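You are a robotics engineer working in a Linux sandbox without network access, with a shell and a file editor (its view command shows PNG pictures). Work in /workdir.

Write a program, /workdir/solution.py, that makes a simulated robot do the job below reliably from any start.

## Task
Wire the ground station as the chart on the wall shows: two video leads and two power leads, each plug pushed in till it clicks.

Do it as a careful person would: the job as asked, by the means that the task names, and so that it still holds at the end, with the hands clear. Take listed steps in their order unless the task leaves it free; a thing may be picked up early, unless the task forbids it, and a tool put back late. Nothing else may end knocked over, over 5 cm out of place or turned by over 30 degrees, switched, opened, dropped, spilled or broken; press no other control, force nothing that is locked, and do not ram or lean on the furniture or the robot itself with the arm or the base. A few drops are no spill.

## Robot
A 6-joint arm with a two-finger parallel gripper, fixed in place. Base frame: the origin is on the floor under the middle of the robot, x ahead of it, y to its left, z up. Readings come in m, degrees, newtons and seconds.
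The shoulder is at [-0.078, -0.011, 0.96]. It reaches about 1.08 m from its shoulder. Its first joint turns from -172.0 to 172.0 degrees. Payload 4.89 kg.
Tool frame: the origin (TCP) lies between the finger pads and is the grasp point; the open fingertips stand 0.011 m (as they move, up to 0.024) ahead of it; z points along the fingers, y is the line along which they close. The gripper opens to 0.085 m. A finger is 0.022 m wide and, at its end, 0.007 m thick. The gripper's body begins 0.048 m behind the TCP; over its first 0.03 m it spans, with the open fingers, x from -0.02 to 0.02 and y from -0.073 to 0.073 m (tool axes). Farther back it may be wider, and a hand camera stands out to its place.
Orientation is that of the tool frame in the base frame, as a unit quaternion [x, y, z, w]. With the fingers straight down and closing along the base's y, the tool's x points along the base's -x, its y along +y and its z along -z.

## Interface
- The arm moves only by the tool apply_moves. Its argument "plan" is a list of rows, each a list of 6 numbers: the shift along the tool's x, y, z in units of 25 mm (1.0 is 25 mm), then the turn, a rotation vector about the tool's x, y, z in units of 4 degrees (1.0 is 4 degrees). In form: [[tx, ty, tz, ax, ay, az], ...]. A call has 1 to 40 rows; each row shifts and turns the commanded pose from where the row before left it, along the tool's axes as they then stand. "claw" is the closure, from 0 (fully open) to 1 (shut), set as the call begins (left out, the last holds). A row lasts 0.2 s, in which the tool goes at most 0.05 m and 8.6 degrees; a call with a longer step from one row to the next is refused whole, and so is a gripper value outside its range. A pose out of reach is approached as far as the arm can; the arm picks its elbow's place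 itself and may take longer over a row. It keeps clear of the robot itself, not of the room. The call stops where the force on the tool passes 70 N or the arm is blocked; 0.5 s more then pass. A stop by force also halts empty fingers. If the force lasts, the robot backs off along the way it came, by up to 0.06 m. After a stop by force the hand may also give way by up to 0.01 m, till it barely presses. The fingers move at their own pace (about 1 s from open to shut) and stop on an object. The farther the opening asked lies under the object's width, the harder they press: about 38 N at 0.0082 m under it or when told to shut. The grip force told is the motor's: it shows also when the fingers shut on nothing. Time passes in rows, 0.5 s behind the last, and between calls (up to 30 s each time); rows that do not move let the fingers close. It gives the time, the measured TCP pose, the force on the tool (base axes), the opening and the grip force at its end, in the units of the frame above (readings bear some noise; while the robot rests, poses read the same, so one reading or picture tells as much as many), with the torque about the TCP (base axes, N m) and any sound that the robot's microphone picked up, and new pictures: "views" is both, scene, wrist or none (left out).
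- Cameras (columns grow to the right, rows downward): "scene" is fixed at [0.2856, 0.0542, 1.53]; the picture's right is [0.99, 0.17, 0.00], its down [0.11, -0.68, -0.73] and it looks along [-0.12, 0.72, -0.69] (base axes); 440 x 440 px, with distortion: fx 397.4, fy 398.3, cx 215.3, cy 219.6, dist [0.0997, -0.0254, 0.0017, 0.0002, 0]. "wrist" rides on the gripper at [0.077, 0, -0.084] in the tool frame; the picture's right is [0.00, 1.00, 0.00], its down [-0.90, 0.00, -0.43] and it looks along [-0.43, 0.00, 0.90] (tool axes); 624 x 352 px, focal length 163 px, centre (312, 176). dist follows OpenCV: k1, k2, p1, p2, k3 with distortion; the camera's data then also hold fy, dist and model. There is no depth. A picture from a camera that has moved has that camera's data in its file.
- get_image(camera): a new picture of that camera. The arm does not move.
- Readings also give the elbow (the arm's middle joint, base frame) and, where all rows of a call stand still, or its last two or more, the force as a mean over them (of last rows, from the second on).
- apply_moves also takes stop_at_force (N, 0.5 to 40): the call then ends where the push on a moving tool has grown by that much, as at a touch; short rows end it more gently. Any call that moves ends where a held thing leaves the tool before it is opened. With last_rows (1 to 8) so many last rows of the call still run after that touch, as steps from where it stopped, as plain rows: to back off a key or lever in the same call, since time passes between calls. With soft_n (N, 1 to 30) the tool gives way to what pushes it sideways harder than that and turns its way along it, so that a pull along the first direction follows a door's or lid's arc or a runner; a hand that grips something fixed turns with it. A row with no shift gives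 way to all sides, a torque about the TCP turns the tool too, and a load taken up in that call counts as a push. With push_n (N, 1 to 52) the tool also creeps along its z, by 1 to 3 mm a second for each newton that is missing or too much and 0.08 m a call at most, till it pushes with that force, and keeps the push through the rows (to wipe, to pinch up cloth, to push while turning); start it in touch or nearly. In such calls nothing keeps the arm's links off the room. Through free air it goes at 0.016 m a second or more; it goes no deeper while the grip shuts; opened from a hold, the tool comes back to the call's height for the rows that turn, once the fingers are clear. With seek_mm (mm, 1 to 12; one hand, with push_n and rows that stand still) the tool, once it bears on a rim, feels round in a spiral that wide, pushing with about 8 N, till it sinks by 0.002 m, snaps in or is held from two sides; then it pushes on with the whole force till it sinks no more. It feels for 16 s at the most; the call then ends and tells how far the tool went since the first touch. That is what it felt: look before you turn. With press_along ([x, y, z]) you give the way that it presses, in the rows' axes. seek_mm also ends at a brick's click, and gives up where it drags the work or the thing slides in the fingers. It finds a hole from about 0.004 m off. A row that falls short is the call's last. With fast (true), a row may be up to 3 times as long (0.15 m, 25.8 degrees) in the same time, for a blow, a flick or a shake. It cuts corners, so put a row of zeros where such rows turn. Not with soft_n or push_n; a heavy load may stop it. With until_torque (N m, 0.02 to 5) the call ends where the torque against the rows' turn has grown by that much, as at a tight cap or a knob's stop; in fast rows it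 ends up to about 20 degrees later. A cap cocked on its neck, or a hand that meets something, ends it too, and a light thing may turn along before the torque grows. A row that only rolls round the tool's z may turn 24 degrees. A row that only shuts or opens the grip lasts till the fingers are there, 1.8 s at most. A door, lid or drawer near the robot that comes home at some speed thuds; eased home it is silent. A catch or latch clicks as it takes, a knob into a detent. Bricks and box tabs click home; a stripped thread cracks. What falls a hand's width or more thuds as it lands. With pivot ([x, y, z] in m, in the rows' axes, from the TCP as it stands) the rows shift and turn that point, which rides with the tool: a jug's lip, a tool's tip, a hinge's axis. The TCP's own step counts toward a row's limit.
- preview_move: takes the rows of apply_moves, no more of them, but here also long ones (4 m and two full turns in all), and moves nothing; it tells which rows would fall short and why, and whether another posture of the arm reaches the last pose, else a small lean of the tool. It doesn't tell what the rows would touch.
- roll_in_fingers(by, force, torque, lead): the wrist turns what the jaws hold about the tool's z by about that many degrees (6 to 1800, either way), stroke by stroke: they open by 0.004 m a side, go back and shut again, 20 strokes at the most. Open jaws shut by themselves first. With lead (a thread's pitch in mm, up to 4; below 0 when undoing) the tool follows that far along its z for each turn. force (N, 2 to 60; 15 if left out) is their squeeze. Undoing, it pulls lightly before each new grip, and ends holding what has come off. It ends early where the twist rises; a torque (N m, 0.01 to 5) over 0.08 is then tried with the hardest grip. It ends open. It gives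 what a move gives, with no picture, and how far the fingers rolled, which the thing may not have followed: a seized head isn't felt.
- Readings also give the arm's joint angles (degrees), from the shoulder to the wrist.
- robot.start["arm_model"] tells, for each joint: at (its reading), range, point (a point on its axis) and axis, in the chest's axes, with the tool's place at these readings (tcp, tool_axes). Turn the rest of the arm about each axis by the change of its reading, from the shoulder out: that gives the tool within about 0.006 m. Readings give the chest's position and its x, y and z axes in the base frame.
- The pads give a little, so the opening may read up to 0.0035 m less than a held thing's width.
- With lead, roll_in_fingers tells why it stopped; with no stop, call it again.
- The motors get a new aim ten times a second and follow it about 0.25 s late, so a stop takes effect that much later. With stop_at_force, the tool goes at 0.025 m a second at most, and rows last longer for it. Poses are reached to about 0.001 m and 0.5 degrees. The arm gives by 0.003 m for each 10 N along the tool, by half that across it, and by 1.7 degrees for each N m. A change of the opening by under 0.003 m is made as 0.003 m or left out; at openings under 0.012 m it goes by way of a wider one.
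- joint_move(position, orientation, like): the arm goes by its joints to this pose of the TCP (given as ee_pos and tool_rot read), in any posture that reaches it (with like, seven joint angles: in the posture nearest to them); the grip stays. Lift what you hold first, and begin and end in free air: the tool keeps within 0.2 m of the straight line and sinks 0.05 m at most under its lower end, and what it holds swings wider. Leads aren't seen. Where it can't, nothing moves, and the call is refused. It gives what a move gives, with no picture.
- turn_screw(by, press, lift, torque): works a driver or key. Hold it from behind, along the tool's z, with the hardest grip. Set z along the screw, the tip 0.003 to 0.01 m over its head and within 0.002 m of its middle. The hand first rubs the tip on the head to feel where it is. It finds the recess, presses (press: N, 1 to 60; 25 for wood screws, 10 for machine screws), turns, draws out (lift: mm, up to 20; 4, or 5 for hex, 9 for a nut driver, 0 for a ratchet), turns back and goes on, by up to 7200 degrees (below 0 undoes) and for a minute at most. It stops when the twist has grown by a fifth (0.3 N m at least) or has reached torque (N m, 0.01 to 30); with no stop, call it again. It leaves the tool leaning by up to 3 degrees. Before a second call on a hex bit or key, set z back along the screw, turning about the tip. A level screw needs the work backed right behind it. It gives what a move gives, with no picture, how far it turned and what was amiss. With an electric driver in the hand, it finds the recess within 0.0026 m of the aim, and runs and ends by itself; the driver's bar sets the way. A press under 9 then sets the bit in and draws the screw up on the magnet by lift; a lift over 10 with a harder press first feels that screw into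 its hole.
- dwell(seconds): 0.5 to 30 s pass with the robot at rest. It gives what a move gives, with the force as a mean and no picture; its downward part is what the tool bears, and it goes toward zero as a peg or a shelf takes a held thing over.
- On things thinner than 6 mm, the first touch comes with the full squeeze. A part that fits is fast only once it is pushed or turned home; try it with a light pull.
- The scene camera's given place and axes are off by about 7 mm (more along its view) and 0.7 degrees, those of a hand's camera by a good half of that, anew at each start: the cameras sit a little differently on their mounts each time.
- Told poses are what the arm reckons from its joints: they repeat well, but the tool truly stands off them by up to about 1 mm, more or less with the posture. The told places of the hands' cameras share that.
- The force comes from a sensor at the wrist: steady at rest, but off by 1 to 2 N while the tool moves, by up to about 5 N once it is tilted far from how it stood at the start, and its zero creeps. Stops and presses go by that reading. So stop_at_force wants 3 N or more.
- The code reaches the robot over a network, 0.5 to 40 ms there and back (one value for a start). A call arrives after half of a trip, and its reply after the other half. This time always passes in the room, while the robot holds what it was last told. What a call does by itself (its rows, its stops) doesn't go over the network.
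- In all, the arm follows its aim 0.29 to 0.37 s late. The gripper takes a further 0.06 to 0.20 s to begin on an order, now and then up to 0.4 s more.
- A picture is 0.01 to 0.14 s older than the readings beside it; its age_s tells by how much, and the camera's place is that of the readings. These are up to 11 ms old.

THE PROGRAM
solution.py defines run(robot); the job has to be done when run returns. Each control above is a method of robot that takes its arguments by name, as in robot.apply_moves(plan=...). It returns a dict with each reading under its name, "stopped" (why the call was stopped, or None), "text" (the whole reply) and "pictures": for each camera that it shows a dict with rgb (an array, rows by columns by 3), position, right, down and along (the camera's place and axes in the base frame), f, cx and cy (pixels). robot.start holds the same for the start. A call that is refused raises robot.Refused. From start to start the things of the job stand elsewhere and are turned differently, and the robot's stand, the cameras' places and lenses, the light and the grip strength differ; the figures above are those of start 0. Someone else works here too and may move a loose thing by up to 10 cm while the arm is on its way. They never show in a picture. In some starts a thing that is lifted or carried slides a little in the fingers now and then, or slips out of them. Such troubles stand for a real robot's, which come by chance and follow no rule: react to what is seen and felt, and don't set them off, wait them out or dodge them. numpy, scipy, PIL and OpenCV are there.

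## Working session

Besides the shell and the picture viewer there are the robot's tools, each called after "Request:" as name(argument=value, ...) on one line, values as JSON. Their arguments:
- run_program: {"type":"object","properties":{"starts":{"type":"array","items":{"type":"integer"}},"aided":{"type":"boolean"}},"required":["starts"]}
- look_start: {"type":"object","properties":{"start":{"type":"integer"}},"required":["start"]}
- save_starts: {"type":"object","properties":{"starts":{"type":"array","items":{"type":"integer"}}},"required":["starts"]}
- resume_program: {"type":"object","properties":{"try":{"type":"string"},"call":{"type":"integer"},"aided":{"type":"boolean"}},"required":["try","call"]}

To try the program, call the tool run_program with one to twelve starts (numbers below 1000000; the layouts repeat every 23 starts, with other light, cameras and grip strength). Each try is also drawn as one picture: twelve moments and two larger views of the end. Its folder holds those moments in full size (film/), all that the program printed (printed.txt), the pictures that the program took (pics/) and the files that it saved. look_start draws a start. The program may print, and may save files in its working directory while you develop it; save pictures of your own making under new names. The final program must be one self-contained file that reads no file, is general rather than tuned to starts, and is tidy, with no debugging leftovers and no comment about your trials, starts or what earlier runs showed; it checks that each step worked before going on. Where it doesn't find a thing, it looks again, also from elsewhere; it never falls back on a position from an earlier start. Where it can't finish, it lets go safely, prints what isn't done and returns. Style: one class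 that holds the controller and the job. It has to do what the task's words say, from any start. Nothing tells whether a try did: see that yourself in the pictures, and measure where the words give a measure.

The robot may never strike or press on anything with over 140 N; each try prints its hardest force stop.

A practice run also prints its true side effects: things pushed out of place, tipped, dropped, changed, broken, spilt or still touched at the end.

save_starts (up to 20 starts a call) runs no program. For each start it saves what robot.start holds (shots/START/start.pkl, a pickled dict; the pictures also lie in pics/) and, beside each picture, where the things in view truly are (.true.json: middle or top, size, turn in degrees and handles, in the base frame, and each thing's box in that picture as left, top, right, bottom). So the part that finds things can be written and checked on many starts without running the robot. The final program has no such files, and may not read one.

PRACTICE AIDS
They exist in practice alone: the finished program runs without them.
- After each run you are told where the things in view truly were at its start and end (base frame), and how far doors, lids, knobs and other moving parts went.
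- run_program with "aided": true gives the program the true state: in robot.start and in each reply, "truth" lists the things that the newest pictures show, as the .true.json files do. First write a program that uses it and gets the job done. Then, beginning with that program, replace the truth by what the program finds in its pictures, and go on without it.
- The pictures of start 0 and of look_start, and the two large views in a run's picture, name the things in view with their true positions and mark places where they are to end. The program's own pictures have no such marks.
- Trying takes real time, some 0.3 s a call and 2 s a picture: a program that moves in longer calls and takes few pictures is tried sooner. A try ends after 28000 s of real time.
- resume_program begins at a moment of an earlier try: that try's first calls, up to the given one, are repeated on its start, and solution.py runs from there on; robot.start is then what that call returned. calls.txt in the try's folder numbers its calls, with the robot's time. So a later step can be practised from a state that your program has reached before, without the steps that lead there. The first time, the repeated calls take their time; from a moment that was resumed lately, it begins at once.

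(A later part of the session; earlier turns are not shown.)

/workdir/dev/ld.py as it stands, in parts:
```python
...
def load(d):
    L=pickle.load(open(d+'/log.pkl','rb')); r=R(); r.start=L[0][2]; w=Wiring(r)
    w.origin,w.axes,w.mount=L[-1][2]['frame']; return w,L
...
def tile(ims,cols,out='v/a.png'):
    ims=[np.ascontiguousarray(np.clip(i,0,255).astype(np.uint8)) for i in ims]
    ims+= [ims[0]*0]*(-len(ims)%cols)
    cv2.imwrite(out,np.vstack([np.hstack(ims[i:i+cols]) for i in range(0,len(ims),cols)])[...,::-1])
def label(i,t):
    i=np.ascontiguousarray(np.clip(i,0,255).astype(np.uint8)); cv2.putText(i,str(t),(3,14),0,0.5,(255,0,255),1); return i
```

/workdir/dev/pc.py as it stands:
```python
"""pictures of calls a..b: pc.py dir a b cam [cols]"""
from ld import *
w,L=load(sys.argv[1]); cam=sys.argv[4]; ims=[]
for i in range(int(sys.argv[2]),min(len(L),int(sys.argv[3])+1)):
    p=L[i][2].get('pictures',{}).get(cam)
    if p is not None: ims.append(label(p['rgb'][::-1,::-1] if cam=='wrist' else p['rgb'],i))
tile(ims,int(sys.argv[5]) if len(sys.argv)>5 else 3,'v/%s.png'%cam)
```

View /workdir/runs/016_start6/film.png

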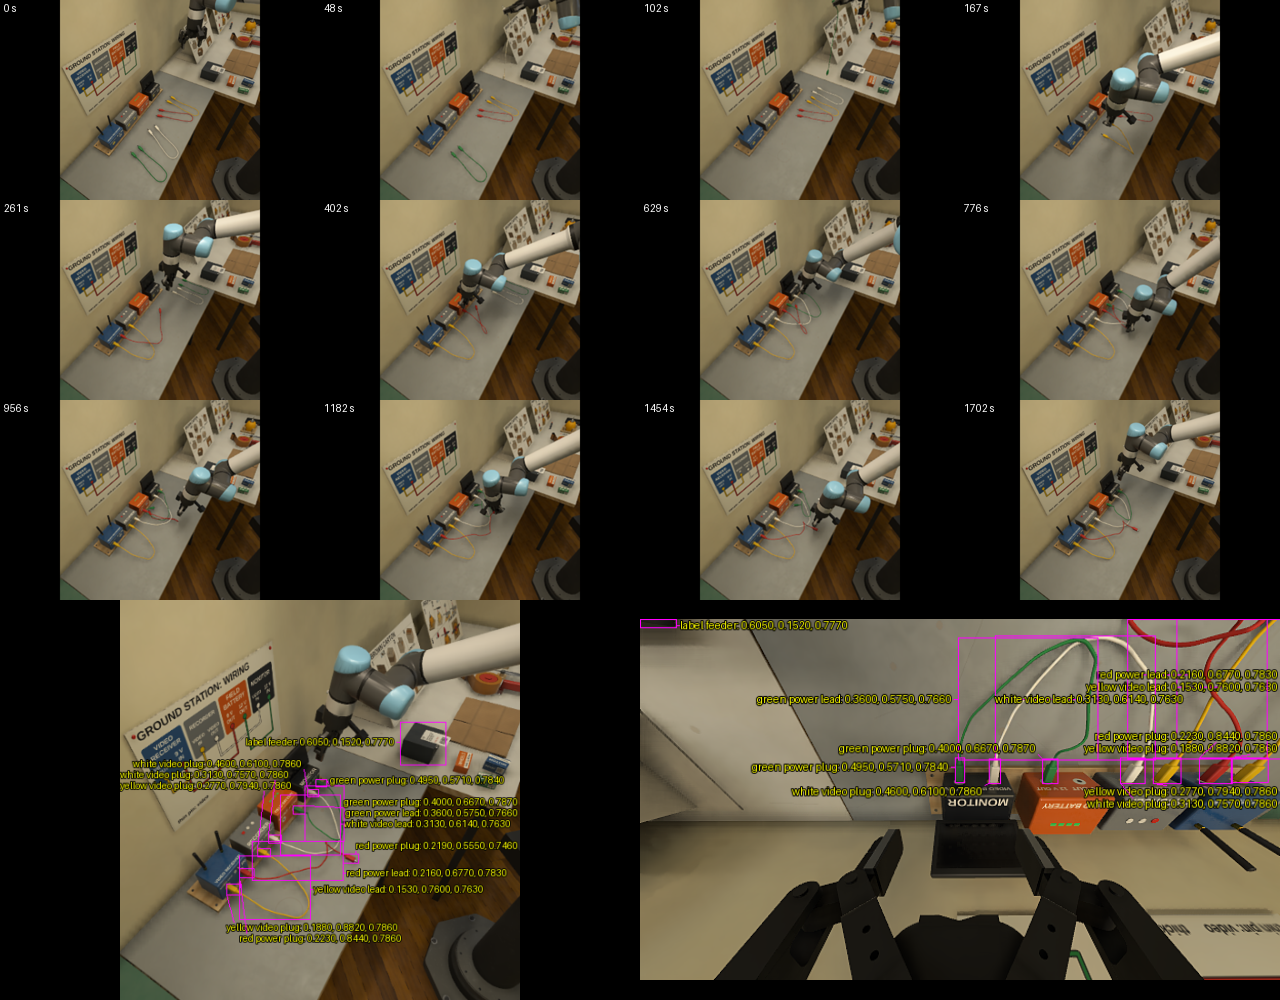

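```bash
cd /workdir && sed -n 192,282p runs/016_start6/trace.txt | grep -v -E "cand|truth|other|aim err" | cut -c1-150; grep -B3 -m1 "filled" runs/016_start11/trace.txt | cut -c1-100; python3 dev/pc.py runs/016_start11 229 230 wrist 2
```

```text
  #128 apply t=279 p=[249.5 -25.5  67.4] hd=0.3 tilt=11.5 F=[ -1.1 -11.3   1.8] w=12.8 {'stop_at_force': 18} 8  
   depth [-0.6  5.6 -0.5]
  #129 apply t=281 p=[249.5 -20.2  67.4] hd=0.5 tilt=11.3 F=[ -2.4 -16.5   2.3] w=12.8 {'stop_at_force': 24} 4  snap
FAULT drop at [250. -20.  67.] plugged 3
  #130 apply t=283 p=[249.5 -20.3  67.4] hd=0.3 tilt=11.3 F=[-0.2  0.1  0. ] w=25.6 {'claw': 0.7} 3  
  #131 apply t=284 p=[249.2 -20.3  67.3] hd=-0.1 tilt=11.5 F=[  1.  -21.9   3.7] w=12.8 {'stop_at_force': 24, 'claw': 1} 2  
   depth [ -0.7 -13.2  -1.1]
  #132 apply t=286 p=[249.3 -20.   67.4] hd=0.0 tilt=10.9 F=[  1.2 -41.2   7.2] w=12.8 {'stop_at_force': 32} 4  
   depth [ -0.7 -13.   -1.1]
  #133 apply t=288 p=[249.1 -15.2  66.7] hd=0.2 tilt=11.0 F=[  3.2 -53.4   8.3] w=12.8 {'stop_at_force': 40} 5  
   depth [-0.9 -8.2 -1.8]
TROUBLE the plug did not click
  #134 apply t=289 p=[249.4 -17.1  65.2] hd=-0.2 tilt=15.0 F=[-3.2  6.1  0. ] w=12.8 {'stop_at_force': 40} 5  
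      SHORT [ -0. -18.   1.]
  #135 apply t=290 p=[249.  -19.5  65.1] hd=-0.6 tilt=14.5 F=[ 1.1 -4.7  0.3] w=12.8 {'stop_at_force': 7} 5 stopped in row 1: the force on the tool ch
  #136 apply t=291 p=[248.1 -19.4  65.1] hd=-3.2 tilt=14.7 F=[0.6 1.6 0.5] w=12.8 {'stop_at_force': 5} 8 stopped in row 3: the force on the tool chang
  #137 apply t=293 p=[248.1 -19.4  65.1] hd=-3.2 tilt=14.7 F=[-0.   0.6 -0.1] w=49.6 {'claw': 0.42} 3  
  #138 apply t=294 p=[247.6 -32.9  84.5] hd=-3.2 tilt=14.7 F=[-0.2  0.4  0.3] w=49.6 {} 3  
  #139 apply t=295 p=[247.5 -33.2 115.1] hd=-3.2 tilt=14.7 F=[-0.4  0.9 -0.1] w=49.6 {} 1  
  #140 apply t=297 p=[ 324.9 -129.7  239.3] hd=-0.0 tilt=0.1 F=[-0.4  0.4 -0.1] w=25.6 {'views': 'wrist', 'claw': 0.7} 6  
SURVEY red [array([238.,   8.,  -1.]), array([11., 16.,  4.])]
  #141 apply t=300 p=[ 238.2 -130.9  240.2] hd=-0.0 tilt=-0.0 F=[ 0.8 -0.1 -0.6] w=25.6 {'views': 'wrist', 'claw': 0.7} 4  
  #142 apply t=302 p=[ 190.7 -147.6  117.5] hd=-29.7 tilt=11.9 F=[-0.1  0.3  0.4] w=25.6 {'claw': 0.7} 5  
  #143 apply t=304 p=[ 190.2 -148.3   77.5] hd=-30.1 tilt=12.1 F=[0.4 0.4 0.1] w=25.6 {'views': 'wrist'} 3  
CABLE [  0.194  -0.142   0.002 -30.      0.   ] [  0.196  -0.142   0.002 -30.      0.   ]
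  #144 apply t=305 p=[ 192.5 -148.    76.6] hd=-30.1 tilt=12.1 F=[ 0.1  0.4 -0.2] w=25.6 {} 1  
  #145 apply t=308 p=[ 192.4 -147.9   26.7] hd=-29.7 tilt=11.9 F=[-0.   0.1  0.5] w=25.6 {'stop_at_force': 4} 11 stopped in row 11: the force on the t
  #146 apply t=310 p=[ 192.4 -147.9   26.9] hd=-29.7 tilt=11.9 F=[-0.1  0.1  0.4] w=1.3 {'claw': 1, 'views': 'wrist'} 5  
  #147 apply t=314 p=[ 193.3 -146.6  107. ] hd=-3.4 tilt=12.2 F=[ 1.3  3.1 -1.8] w=1.3 {'stop_at_force': 5, 'views': 'wrist'} 9 stopped in row 9: the 
  #148 apply t=318 p=[ 192.9 -148.2   34.8] hd=-0.1 tilt=11.8 F=[0.3 0.6 0. ] w=1.3 {'stop_at_force': 5} 8  
  #149 apply t=319 p=[ 192.9 -148.2   34.8] hd=-0.1 tilt=11.8 F=[0.1 0.1 0. ] w=25.2 {'claw': 0.7} 3  
  #150 apply t=321 p=[ 193.1 -162.1   55.6] hd=-0.1 tilt=11.8 F=[-0.5  0.2 -0.4] w=25.2 {} 3  
  #151 apply t=322 p=[ 192.9 -162.    85.3] hd=-0.1 tilt=11.8 F=[-0.4  0.5 -0.6] w=25.2 {} 1  
  #152 apply t=322 p=[ 193.4 -162.1  109.8] hd=-0.1 tilt=11.8 F=[-0.1  0.4 -0.5] w=25.2 {} 1  
  #153 apply t=324 p=[ 299.4 -129.4  240.2] hd=0.1 tilt=-0.1 F=[-0.3  0.4 -0.7] w=25.2 {'views': 'wrist', 'claw': 0.7} 6  
SURVEY red [array([ 14.,  11., 180.])]
  #154 apply t=328 p=[ 100.1 -130.2  239.4] hd=0.1 tilt=-0.1 F=[ 0.1  0.4 -0.1] w=25.2 {'views': 'wrist', 'claw': 0.7} 6  
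  #155 apply t=330 p=[ 210.  -124.6  118.3] hd=-40.0 tilt=12.1 F=[0.3 0.3 0.2] w=25.2 {'claw': 0.7} 6  
  #156 apply t=331 p=[ 209.7 -125.6   77. ] hd=-39.9 tilt=12.2 F=[0.4 0.1 0.2] w=25.2 {'views': 'wrist'} 3  
CABLE [  0.214  -0.12    0.002 -40.      0.   ] [  0.208  -0.122   0.002 -30.      0.   ]
  #157 apply t=333 p=[ 204.6 -128.    77. ] hd=-30.2 tilt=11.8 F=[ 0.1  0.6 -0.2] w=25.2 {} 2  
  #158 apply t=336 p=[ 204.3 -127.7   26.3] hd=-30.2 tilt=11.8 F=[0.6 0.5 0.7] w=25.2 {'stop_at_force': 4} 11 stopped in row 11: the force on the tool
  #159 apply t=338 p=[ 204.2 -127.8   26.5] hd=-30.2 tilt=11.8 F=[-0.1  0.4 -0.4] w=2.1 {'claw': 1, 'views': 'wrist'} 5  
  #160 apply t=341 p=[ 204.8 -126.6   72.6] hd=-13.8 tilt=11.8 F=[ 1.3  3.5 -1.8] w=1.7 {'stop_at_force': 5, 'views': 'wrist'} 9 stopped in row 6: the
  #161 apply t=343 p=[ 204.5 -128.2   35. ] hd=0.5 tilt=12.3 F=[-0.3  0.3  0.1] w=1.7 {'stop_at_force': 5} 4  
  #162 apply t=344 p=[ 204.5 -128.2   35. ] hd=0.5 tilt=12.3 F=[-0.1  0.3  0.2] w=25.6 {'claw': 0.7} 3  
  #163 apply t=346 p=[ 204.5 -141.3   54.9] hd=0.5 tilt=12.3 F=[-0.1  0.4 -0.4] w=25.6 {} 3  
  #164 apply t=347 p=[ 204.6 -142.    84.9] hd=0.5 tilt=12.3 F=[-0.1  0.3 -0.4] w=25.6 {} 1  
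  #165 apply t=347 p=[ 204.5 -141.5  110.5] hd=0.5 tilt=12.3 F=[-0.3  0.4 -0.3] w=25.6 {} 1  
  #166 apply t=349 p=[ 300.3 -130.8  239.8] hd=0.1 tilt=0.1 F=[-0.   0.3 -0.7] w=25.6 {'views': 'wrist', 'claw': 0.7} 6  
SURVEY red [array([  15.,   11., -177.])]
  #167 apply t=353 p=[  99.4 -130.1  238.5] hd=0.1 tilt=0.0 F=[ 0.1  0.4 -0.2] w=25.6 {'views': 'wrist', 'claw': 0.7} 7  
  #168 apply t=355 p=[ 173.2 -172.   117.7] hd=-50.1 tilt=12.2 F=[0.1 0.  0.1] w=25.6 {'claw': 0.7} 7  
  #169 apply t=357 p=[ 172.4 -172.3   77.2] hd=-50.1 tilt=11.7 F=[-0.   0.3 -0.1] w=25.6 {'views': 'wrist'} 3  
CABLE [  0.178  -0.168   0.002 -50.      0.   ] [  0.178  -0.168   0.002 -50.      0.   ]
  #170 apply t=358 p=[ 172.4 -172.4   77.3] hd=-50.0 tilt=12.2 F=[-0.1  0.1 -0.1] w=25.6 {} 1  
  #171 apply t=361 p=[ 172.4 -172.5   26.5] hd=-50.0 tilt=12.2 F=[0.4 0.2 0.5] w=25.6 {'stop_at_force': 4} 11 stopped in row 11: the force on the tool
  #172 apply t=364 p=[ 172.5 -172.5   26.8] hd=-50.0 tilt=12.1 F=[-0.1  0.4 -0.4] w=1.7 {'claw': 1, 'views': 'wrist'} 5  
  #173 apply t=368 p=[ 173.7 -171.2  117. ] hd=0.1 tilt=12.0 F=[ 1.1  3.  -1.7] w=1.7 {'stop_at_force': 5, 'views': 'wrist'} 9  
  #174 apply t=370 p=[ 189.8 -180.4  113.6] hd=0.1 tilt=12.0 F=[-0.1  3.3 -1.6] w=1.7 {'stop_at_force': 5, 'views': 'wrist'} 10 stopped in row 4: the 
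  #175 apply t=373 p=[ 188.4 -182.2   35.3] hd=0.1 tilt=12.0 F=[-1.3  1.6  0.3] w=1.7 {'stop_at_force': 5} 8  
  #176 apply t=375 p=[ 188.8 -183.2   35.4] hd=0.1 tilt=12.0 F=[-0.2  0.8 -0.2] w=25.6 {'claw': 0.7} 3  
  #177 apply t=376 p=[ 188.9 -194.7   56. ] hd=-0.1 tilt=12.2 F=[-1.2  5.3 -0.1] w=25.6 {} 3  
  #178 apply t=377 p=[ 188.7 -195.6   85.9] hd=-0.1 tilt=12.1 F=[-1.9  3.  -0.6] w=26.0 {} 1  pop
  #179 apply t=378 p=[ 187.9 -194.9  109.5] hd=-0.1 tilt=12.1 F=[-3.   4.3 -1.2] w=26.0 {} 1  
  #180 apply t=380 p=[ 301.  -130.   240.2] hd=0.3 tilt=-0.1 F=[ 0.1  0.1 -0.5] w=25.6 {'views': 'wrist', 'claw': 0.7} 6  pop, thud
SURVEY red [array([248., -46.,  11.]), array([315., -50., -41.])]
  #181 apply t=382 p=[249.2 -53.4 116.6] hd=11.0 tilt=11.4 F=[-0.4  0.6  0. ] w=25.6 {'claw': 0.7} 4  
  #228 apply t=499 p=[436.9 -26.1 117.3] hd=0.1 tilt=12.7 F=[-0.6  1.1 -1.7] w=25.6 {} 1  
  #229 apply t=500 p=[350.3 -35.  145.2] hd=0.1 tilt=-0.1 F=[ 0.3  0.1 -0.8] w=25.6 {'views': 'wrist
  #230 apply t=503 p=[ 90.1 -35.1 145.5] hd=-0.1 tilt=0.1 F=[-0.6  0.4 -1.3] w=25.6 {'views': 'wrist
   filled yellow 0 1.04
```

View /workdir/v/wrist.png

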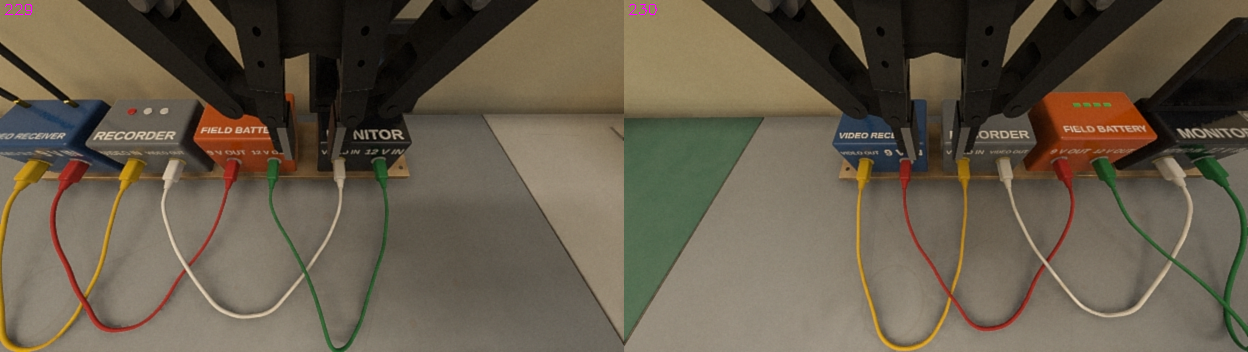

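```bash
cd /workdir && grep -n -B4 -A3 "TROUBLE blocked" runs/016_start7/trace.txt | grep -v -E "cand|truth|other" | cut -c1-140 | head -32; echo; grep -n -B3 "TROUBLE blocked" runs/016_start21/trace.txt | grep -E "close|#" | cut -c1-140 | head -24
```

```text
62-  #37 apply t=70 p=[ 200.2 -107.1  117. ] hd=8.0 tilt=12.0 F=[ 0.1 -0.4 -0.4] w=26.0 {'claw': 0.7} 4  
63-  #38 apply t=71 p=[ 200.8 -107.9   77.3] hd=8.0 tilt=12.3 F=[ 0.3  0.6 -0.7] w=26.0 {'views': 'wrist'} 2  
64-   close white [200.  -99.9   6.5   8.1   0. ] 0.88
65-  #39 apply t=74 p=[ 201.1 -106.9   38.3] hd=8.0 tilt=11.8 F=[ 0.1 -0.2  0.3] w=26.0 {'stop_at_force': 6} 11 stopped in row 11: the force
66:TROUBLE blocked
67-  #40 apply t=76 p=[ 201.  -106.7   35.8] hd=8.0 tilt=11.6 F=[ 0.5 -0.5  3.9] w=49.1 {'claw': 0.42} 7  
68-  #41 apply t=77 p=[ 201.  -107.    73.8] hd=8.0 tilt=11.9 F=[ 0.4 -0.8 -0.4] w=48.8 {} 2  
69-  #42 apply t=78 p=[ 200.9 -107.5  118.2] hd=7.9 tilt=12.0 F=[-0.2 -0.1 -1. ] w=26.0 {'claw': 0.7} 2  
70-  #43 apply t=79 p=[ 200.9 -106.1   76.2] hd=7.9 tilt=12.2 F=[ 0.2  0.2 -0.4] w=26.0 {'views': 'wrist'} 3  
71-   close white [ 199.8 -100.4    6.5    8.3    0. ] 0.88
72-  #44 apply t=82 p=[ 201.1 -107.3   38.4] hd=8.4 tilt=12.0 F=[0.8 0.8 0. ] w=26.0 {'stop_at_force': 6} 10 stopped in row 10: the force on
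73:TROUBLE blocked
74-  #45 apply t=84 p=[ 200.9 -107.2   35.9] hd=8.4 tilt=11.9 F=[ 0.5 -0.2  3. ] w=49.1 {'claw': 0.42} 7  
75-  #46 apply t=85 p=[ 200.9 -107.5   74.3] hd=8.4 tilt=12.0 F=[ 0.5 -0.1 -0.9] w=49.1 {} 2  
76-  #47 apply t=86 p=[ 200.9 -107.5  116.9] hd=8.4 tilt=12.0 F=[ 0.8  0.1 -1.5] w=26.0 {'claw': 0.7} 2  
77-  #48 apply t=87 p=[ 201.  -106.8   77.5] hd=8.4 tilt=12.0 F=[ 1.5  0.5 -0.1] w=26.0 {'views': 'wrist'} 2  
78-   close white [ 199.7 -100.2    6.5    8.2    0. ] 0.89
79-  #49 apply t=90 p=[ 200.7 -107.1   38.4] hd=8.4 tilt=12.0 F=[0.4 0.4 0.5] w=26.0 {'stop_at_force': 6} 11 stopped in row 11: the force on
80:TROUBLE blocked
81-  #50 apply t=92 p=[ 200.7 -107.2   36.1] hd=8.4 tilt=11.9 F=[-0.2 -0.2  3.5] w=49.1 {'claw': 0.42} 7  
82-  #51 apply t=94 p=[ 200.8 -107.3   74.4] hd=8.4 tilt=12.0 F=[ 0.2 -0.6 -1.2] w=49.1 {} 2  
83-  #52 apply t=95 p=[ 201.5 -107.   117. ] hd=7.9 tilt=12.1 F=[ 0.4  0.1 -0.7] w=25.2 {'claw': 0.7} 2  
84-  #53 apply t=96 p=[ 200.4 -107.1   76.8] hd=7.9 tilt=11.9 F=[ 0.8  0.2 -1.1] w=25.2 {'views': 'wrist'} 2  
85-   close white [ 199.8 -100.2    6.5    8.2    0. ] 0.88
86-  #54 apply t=98 p=[ 200.4 -107.2   38.2] hd=8.4 tilt=11.9 F=[ 0.5 -0.2  0.9] w=25.2 {'stop_at_force': 6} 10 stopped in row 10: the force
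87:TROUBLE blocked
88-  #55 apply t=101 p=[ 200.4 -107.3   35.9] hd=8.4 tilt=12.0 F=[ 0.1 -1.5  3.9] w=49.1 {'claw': 0.42} 7  
89-  #56 apply t=102 p=[ 200.9 -107.    74.5] hd=8.4 tilt=12.0 F=[ 0.3  0.3 -1.7] w=49.1 {} 2  
90-TROUBLE something is in the way of the white plug

116-  #64 apply t=177 p=[ 536.8 -180.8   77.2] hd=-63.8 tilt=12.2 F=[-0.4 -0.4  0.9] w=26.0 {'views': 'wrist'} 3  
117-   close white [ 545.1 -176.9    6.5  -64.4    0. ] 0.77
118-  #65 apply t=180 p=[ 538.2 -179.5   37.8] hd=-64.2 tilt=11.9 F=[ 0.  -1.3  2.6] w=25.6 {'stop_at_force': 6} 11 stopped in row 11: the f
123-  #69 apply t=186 p=[ 538.8 -179.5   76.7] hd=-64.7 tilt=11.9 F=[-0.5 -0.9  1.1] w=25.6 {'views': 'wrist'} 3  
124-   close white [ 545.7 -178.4    6.5  -66.6    0. ] 0.8
125-  #70 apply t=188 p=[ 539.1 -181.1   37.8] hd=-66.2 tilt=12.2 F=[ 0.4 -0.7  1.8] w=25.6 {'stop_at_force': 6} 10 stopped in row 10: the f
130-  #74 apply t=194 p=[ 539.5 -181.5   76.6] hd=-66.6 tilt=12.3 F=[ 0.  -0.6  0.8] w=25.6 {'views': 'wrist'} 3  
131-   close white [ 545.5 -178.4    6.5  -68.5    0. ] 0.79
132-  #75 apply t=197 p=[ 538.7 -180.2   38.1] hd=-68.5 tilt=12.1 F=[-0.4 -0.3  2.2] w=25.6 {'stop_at_force': 6} 10 stopped in row 10: the f
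137-  #79 apply t=203 p=[ 539.2 -180.6   77.3] hd=-68.6 tilt=11.5 F=[ 0.  -0.3  0.7] w=26.0 {'views': 'wrist'} 3  
138-   close white [ 544.7 -178.8    6.5  -69.6    0. ] 0.82
139-  #80 apply t=206 p=[ 538.9 -180.7   38.3] hd=-69.7 tilt=11.9 F=[-0.2 -0.5  2. ] w=26.0 {'stop_at_force': 6} 11 stopped in row 11: the f
163-  #89 apply t=227 p=[ 534.8 -181.9   76.7] hd=-67.6 tilt=12.2 F=[ 0.1 -0.2  0.7] w=25.6 {'views': 'wrist'} 2  
164-   close white [ 543.5 -178.1    6.5  -68.3    0. ] 0.77
165-  #90 apply t=230 p=[ 535.8 -181.    37.8] hd=-68.1 tilt=12.1 F=[ 0.1 -0.5  1.8] w=25.6 {'stop_at_force': 6} 10 stopped in row 10: the f
170-  #94 apply t=236 p=[ 537.2 -180.9   77.9] hd=-68.1 tilt=12.2 F=[ 0.1 -0.4  1.1] w=25.6 {'views': 'wrist'} 3  
171-   close white [ 542.7 -178.5    6.5  -67.7    0. ] 0.8
172-  #95 apply t=238 p=[ 536.1 -180.8   37.9] hd=-68.1 tilt=12.2 F=[ 0.6 -0.6  2.1] w=25.6 {'stop_at_force': 6} 11 stopped in row 11: the f
177-  #99 apply t=244 p=[ 536.2 -181.2   77.3] hd=-68.0 tilt=12.4 F=[ 0.  -0.3  0.6] w=25.6 {'views': 'wrist'} 2  
178-   close white [ 542.5 -180.3    6.5  -68.8    0. ] 0.83
179-  #100 apply t=247 p=[ 536.3 -182.1   37.8] hd=-68.4 tilt=12.2 F=[ 0.4 -0.6  1.3] w=25.6 {'stop_at_force': 6} 11 stopped in row 11: the 
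184-  #104 apply t=253 p=[ 536.3 -183.1   76.9] hd=-69.1 tilt=11.8 F=[-0.4 -0.2  0.9] w=25.6 {'views': 'wrist'} 2  
185-   close white [ 541.9 -180.2    6.5  -69.2    0. ] 0.83
186-  #105 apply t=256 p=[ 535.8 -182.4   37.6] hd=-69.0 tilt=12.1 F=[ 0.2 -0.9  1.7] w=25.6 {'stop_at_force': 6} 10 stopped in row 10: the 
```

```bash
cd /workdir && cat > dev/crop.py <<'E'
"""crop.py dir:call ... -> v/a.png, zoomed middle of wrist pictures"""
from ld import *
ims=[]
for a in sys.argv[1:]:
    d,i=a.split(':'); w,L=load(d); p=L[int(i)][2]['pictures']['wrist']['rgb'][::-1,::-1]
    ims.append(label(cv2.resize(np.ascontiguousarray(p[90:330,200:424]),None,fx=1.6,fy=1.6),i))
tile(ims,4,'v/a.png')
E
python3 dev/crop.py runs/016_start7:38 runs/016_start7:53 runs/016_start21:64 runs/016_start21:104
```

```text
(no output)
```

View /workdir/v/a.png

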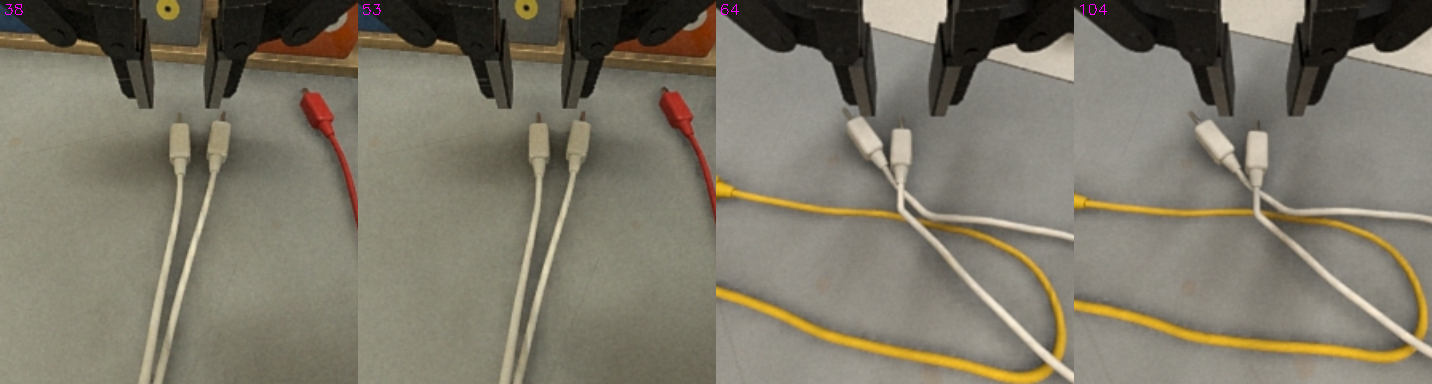

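```bash
cd /workdir && n=$(grep -n "CABLE" runs/016_start2/trace.txt | head -1 | cut -d: -f1); sed -n "$((n+8)),$((n+105))p" runs/016_start2/trace.txt | grep -v -E "cand|other|aim err" | cut -c1-135 | awk 'NR<=62'
```

```text
  #211 apply t=495 p=[ 413.2 -219.2   35.5] hd=0.3 tilt=12.1 F=[0.6 0.3 0.4] w=6.8 {'stop_at_force': 5} 7  
  #212 apply t=497 p=[ 413.1 -219.    34.5] hd=-0.2 tilt=12.1 F=[ 0.8 -0.1  0.7] w=26.0 {'claw': 0.7} 3  
  #213 apply t=498 p=[ 413.  -233.6   55. ] hd=-0.2 tilt=12.1 F=[0.2 0.1 0.6] w=26.0 {} 3  
  #214 apply t=499 p=[ 413.2 -233.5   84.9] hd=-0.2 tilt=12.1 F=[ 0.7 -0.6  0.3] w=26.0 {} 1  
  #215 apply t=500 p=[ 412.9 -233.5  109.9] hd=-0.2 tilt=12.1 F=[-0.1 -0.1  0.5] w=26.0 {} 1  
  #216 apply t=502 p=[ 440.4 -129.6  240. ] hd=0.1 tilt=-0.1 F=[-0.2 -0.2  0. ] w=26.0 {'views': 'wrist', 'claw': 0.7} 6  
SURVEY white [array([ 507., -103.,  -35.]), array([ 414., -202.,   40.])]
  #217 apply t=504 p=[ 419.2 -208.2  117.3] hd=40.5 tilt=12.1 F=[0.1 0.3 0.6] w=26.0 {'claw': 0.7} 6  
  #218 apply t=505 p=[ 418.9 -207.4   76.6] hd=40.1 tilt=11.9 F=[-0.1 -0.1  0.6] w=26.0 {'views': 'wrist'} 3  
   close white [ 413.2 -200.5    6.5   40.7    0. ] 0.86
  #219 apply t=508 p=[ 417.8 -205.5   28.9] hd=40.6 tilt=11.9 F=[ 0.7 -1.4  3.3] w=26.0 {'stop_at_force': 6} 10  
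  #220 apply t=510 p=[ 418.  -204.8   29.3] hd=40.6 tilt=11.9 F=[2.7 1.7 4.9] w=13.3 {'claw': 1} 3  
  #221 apply t=511 p=[ 416.6 -206.4   66.5] hd=41.1 tilt=12.3 F=[ 0.2  0.4 -0.1] w=13.3 {} 3  
  #222 apply t=522 p=[177.  -83.9 109.9] hd=0.1 tilt=12.0 F=[ 0.4 -0.3  0.1] w=13.3 {'stop_at_force': 7} 14  
  #223 apply t=524 p=[177.8 -44.9  69. ] hd=0.1 tilt=12.0 F=[ 0.6 -0.8  0.3] w=13.3 {} 4  
  #224 apply t=525 p=[176.3 -38.9  68.8] hd=-0.2 tilt=11.9 F=[ 0.3 -0.3  0.3] w=13.3 {'views': 'wrist'} 2  
      truth white video plug [176.2 -33.5  47.9] inhand [-1.   0.3 21.6] held [-1.5  0.  23.6] -45.0 81 [0.777, 0.798]
  #225 apply t=527 p=[177.3 -27.9  71. ] hd=-0.3 tilt=11.9 F=[ 2.  -8.2  3.6] w=13.3 {'stop_at_force': 18} 7  
   depth [0.3 6.5 1.7]
  #226 apply t=529 p=[177.3 -26.2  70.8] hd=0.2 tilt=11.4 F=[ 1.6 -4.7  2.9] w=12.7 {'stop_at_force': 24} 7 stopped in row 7: the force
   depth [  0.3 -20.    1. ]
  #227 apply t=531 p=[177.1 -25.9  71. ] hd=0.2 tilt=11.1 F=[ 1.7 -5.1  3.2] w=12.7 {'stop_at_force': 32} 7 stopped in row 7: the force
   depth [  0.2 -19.9   1.1]
  #228 apply t=533 p=[176.9 -23.   70.7] hd=0.3 tilt=9.6 F=[  5.8 -42.8   7.6] w=12.7 {'stop_at_force': 40} 8  
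      SHORT [ 0. 13.  0.]
   depth [  0.1 -17.5   0.7]
TROUBLE the plug did not click
  #229 apply t=535 p=[176.7 -30.3  68.8] hd=-0.1 tilt=14.0 F=[ 0.4 -0.6 -0.1] w=12.7 {'stop_at_force': 40} 5  
      SHORT [  0. -14.   2.]
  #230 apply t=548 p=[ 417.3 -206.2   88.6] hd=40.5 tilt=12.4 F=[-0.4  0.1 -0.1] w=12.7 {'stop_at_force': 7} 15  
  #231 apply t=551 p=[ 417.4 -205.7   30.1] hd=40.5 tilt=11.9 F=[ 0.1 -0.1  0.3] w=12.7 {'stop_at_force': 5} 12  
  #232 apply t=553 p=[ 417.5 -205.7   30.1] hd=40.5 tilt=11.8 F=[-0.2  0.1  0.4] w=50.1 {'claw': 0.42} 3  
  #233 apply t=554 p=[ 426.1 -216.8   49.4] hd=40.5 tilt=11.8 F=[ 0.4  0.1 -0.1] w=50.1 {} 3  
  #234 apply t=555 p=[ 426.3 -216.9   79.7] hd=40.5 tilt=11.8 F=[-0.1  0.3 -0.5] w=50.1 {} 1  
  #235 apply t=556 p=[ 426.3 -216.6  110. ] hd=40.5 tilt=11.8 F=[-0.4 -0.3  0. ] w=50.1 {} 1  
  #236 apply t=558 p=[ 506.7 -130.4  240.7] hd=0.2 tilt=0.1 F=[-0.4 -0.1 -0.1] w=26.0 {'views': 'wrist', 'claw': 0.7} 7  
SURVEY white [array([ 474., -123.,  -48.]), array([ 414., -205.,   38.])]
  #237 apply t=560 p=[ 417.8 -209.7  116.9] hd=38.5 tilt=12.2 F=[0.1 0.4 0.1] w=26.0 {'claw': 0.7} 6  
  #238 apply t=561 p=[ 418.5 -210.8   77.1] hd=38.4 tilt=11.7 F=[0.1 0.3 0.2] w=26.0 {'views': 'wrist'} 2  
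   close white [ 414.8 -202.5    6.5   39.9    0. ] 0.88
  #239 apply t=564 p=[ 418.7 -207.9   27.1] hd=39.9 tilt=12.1 F=[-0.1 -0.2  0.4] w=26.0 {'stop_at_force': 6} 11  
  #240 apply t=566 p=[ 419.3 -208.6   27.2] hd=39.9 tilt=12.1 F=[-0.   0.1  0.4] w=12.7 {'claw': 1} 3  
  #241 apply t=567 p=[ 419.6 -207.7   66.8] hd=39.9 tilt=12.1 F=[ 0.1  0.4 -0.2] w=12.7 {} 3  
  #242 apply t=579 p=[177.1 -85.8 106.7] hd=-0.0 tilt=12.4 F=[ 0.2 -0.4  0.2] w=12.7 {'stop_at_force': 7} 14  
  #243 apply t=580 p=[176.7 -45.4  67.1] hd=-0.0 tilt=11.8 F=[-0.1 -0.1  0.2] w=12.7 {} 4  
  #244 apply t=581 p=[177.2 -41.5  67. ] hd=0.1 tilt=11.7 F=[ 0.  -0.4  0.3] w=12.7 {'views': 'wrist'} 2  
      truth white video plug [176.9 -34.2  48.9] inhand [-3.5  0.3 19.2] held [-3.1 -0.  21.9] -45.0 77 [0.776, 0.801]
  #245 apply t=584 p=[177.6 -32.6  66.7] hd=-0.0 tilt=11.9 F=[ 0.4 -1.6  0.3] w=12.7 {'stop_at_force': 18} 8 stopped in row 8: the forc
   depth [ 0.6  2.9 -0.5]
TROUBLE missed
  #246 apply t=585 p=[176.7 -39.5  67.6] hd=-0.0 tilt=11.9 F=[ 0.2 -0.2  0.2] w=12.7 {} 2  
  #247 apply t=586 p=[177.1 -46.3  70.1] hd=-0.1 tilt=12.2 F=[ 0.1 -0.1  0.1] w=12.7 {} 1  
  #248 apply t=587 p=[177.1 -40.5  70.2] hd=-0.1 tilt=12.3 F=[ 0.2 -0.4  0.5] w=12.7 {'views': 'wrist'} 2  
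      truth white video plug [176.2 -33.5  51.9] inhand [-2.9  0.8 19.4] held [-3.1 -0.  21.9] -45.0 77 [0.78, 0.804]
  #249 apply t=589 p=[177.3 -29.7  70.4] hd=0.4 tilt=11.5 F=[ 1.7 -8.8  2.8] w=12.7 {'stop_at_force': 18} 7  
   depth [0.3 5.7 3.1]
  #250 apply t=591 p=[176.9 -28.1  70.2] hd=-0.1 tilt=11.3 F=[ 1.9 -4.5  0.6] w=12.7 {'stop_at_force': 24} 7 stopped in row 7: the forc
   depth [  0.1 -20.8   2.4]
  #251 apply t=593 p=[176.9 -27.9  70.3] hd=-0.4 tilt=10.9 F=[ 2.1 -4.5  3.2] w=12.7 {'stop_at_force': 32} 8 stopped in row 8: the forc
   depth [  0.  -20.7   2.5]
  #252 apply t=596 p=[176.9 -24.7  69.8] hd=-0.0 tilt=10.1 F=[-0.7  0.7  0.9] w=13.3 {'stop_at_force': 40} 9 stopped in row 9: the forc
   depth [  0.  -17.9   1.9]
```

```bash
cd /workdir && cat runs/01[2-5]_*/trace.txt | grep -A1 -E "^ +#.* 6[0-9]\.[0-9]\] .*'views': 'wrist'" | grep truth | awk '{print $(NF-2)}' | sort -n | uniq -c | tr '\n' ';'; echo; cat runs/016_*/trace.txt | grep -A1 -E "^ +#.* [67][0-9]\.[0-9]?.*\] .*'views': 'wrist'" | grep truth | awk '{print $(NF-2)}' | sort -n | uniq -c | tr '\n' ';'; echo; n=$(grep -n "#252" runs/016_start2/trace.txt | head -1 | cut -d: -f1); sed -n "$((n+1)),$((n+75))p" runs/016_start2/trace.txt | grep -E "SURVEY|truth|depth|TROUBLE|snap" | cut -c1-135;  python3 dev/crop.py runs/016_start2:238 runs/016_start2:244 runs/016_start2:224 runs/016_start11:217
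```

```text
      1 87;      2 88;     21 89;    120 90;     13 91;      4 92;      3 93;
      1 72;      2 74;      2 77;      1 81;      1 84;      1 85;      1 86;      1 88;      1 89;     38 90;      5 91;      1 92;      1 93;      1 94;
   depth [  0.  -17.9   1.9]
TROUBLE the plug did not click
SURVEY white [array([ 459., -126.,  -40.]), array([ 418., -205.,   39.])]
SURVEY white [array([452., -88.,   8.]), array([404., -84.,  -3.])]
      truth white video plug [176.9 -32.8  46.9] inhand [-4.  0. 22.] held [-2.6 -0.  22.1] -45.0 89 [0.78, 0.793]
   depth [ 0.4  7.9 -0.3]
  #291 apply t=708 p=[177.  -20.8  67.5] hd=0.2 tilt=11.5 F=[  1.4 -19.9   3.8] w=12.7 {'stop_at_force': 24} 6  snap
   depth [  0.  -13.8  -0.6]
SURVEY white [array([436., -84., -36.])]
      truth white video plug [384.  -32.   46.9] inhand [-3.2  0.8 20.6] held [-2.2 -0.  20.9] -45.0 85 [0.779, 0.796]
   depth [0.2 6.1 0.8]
```

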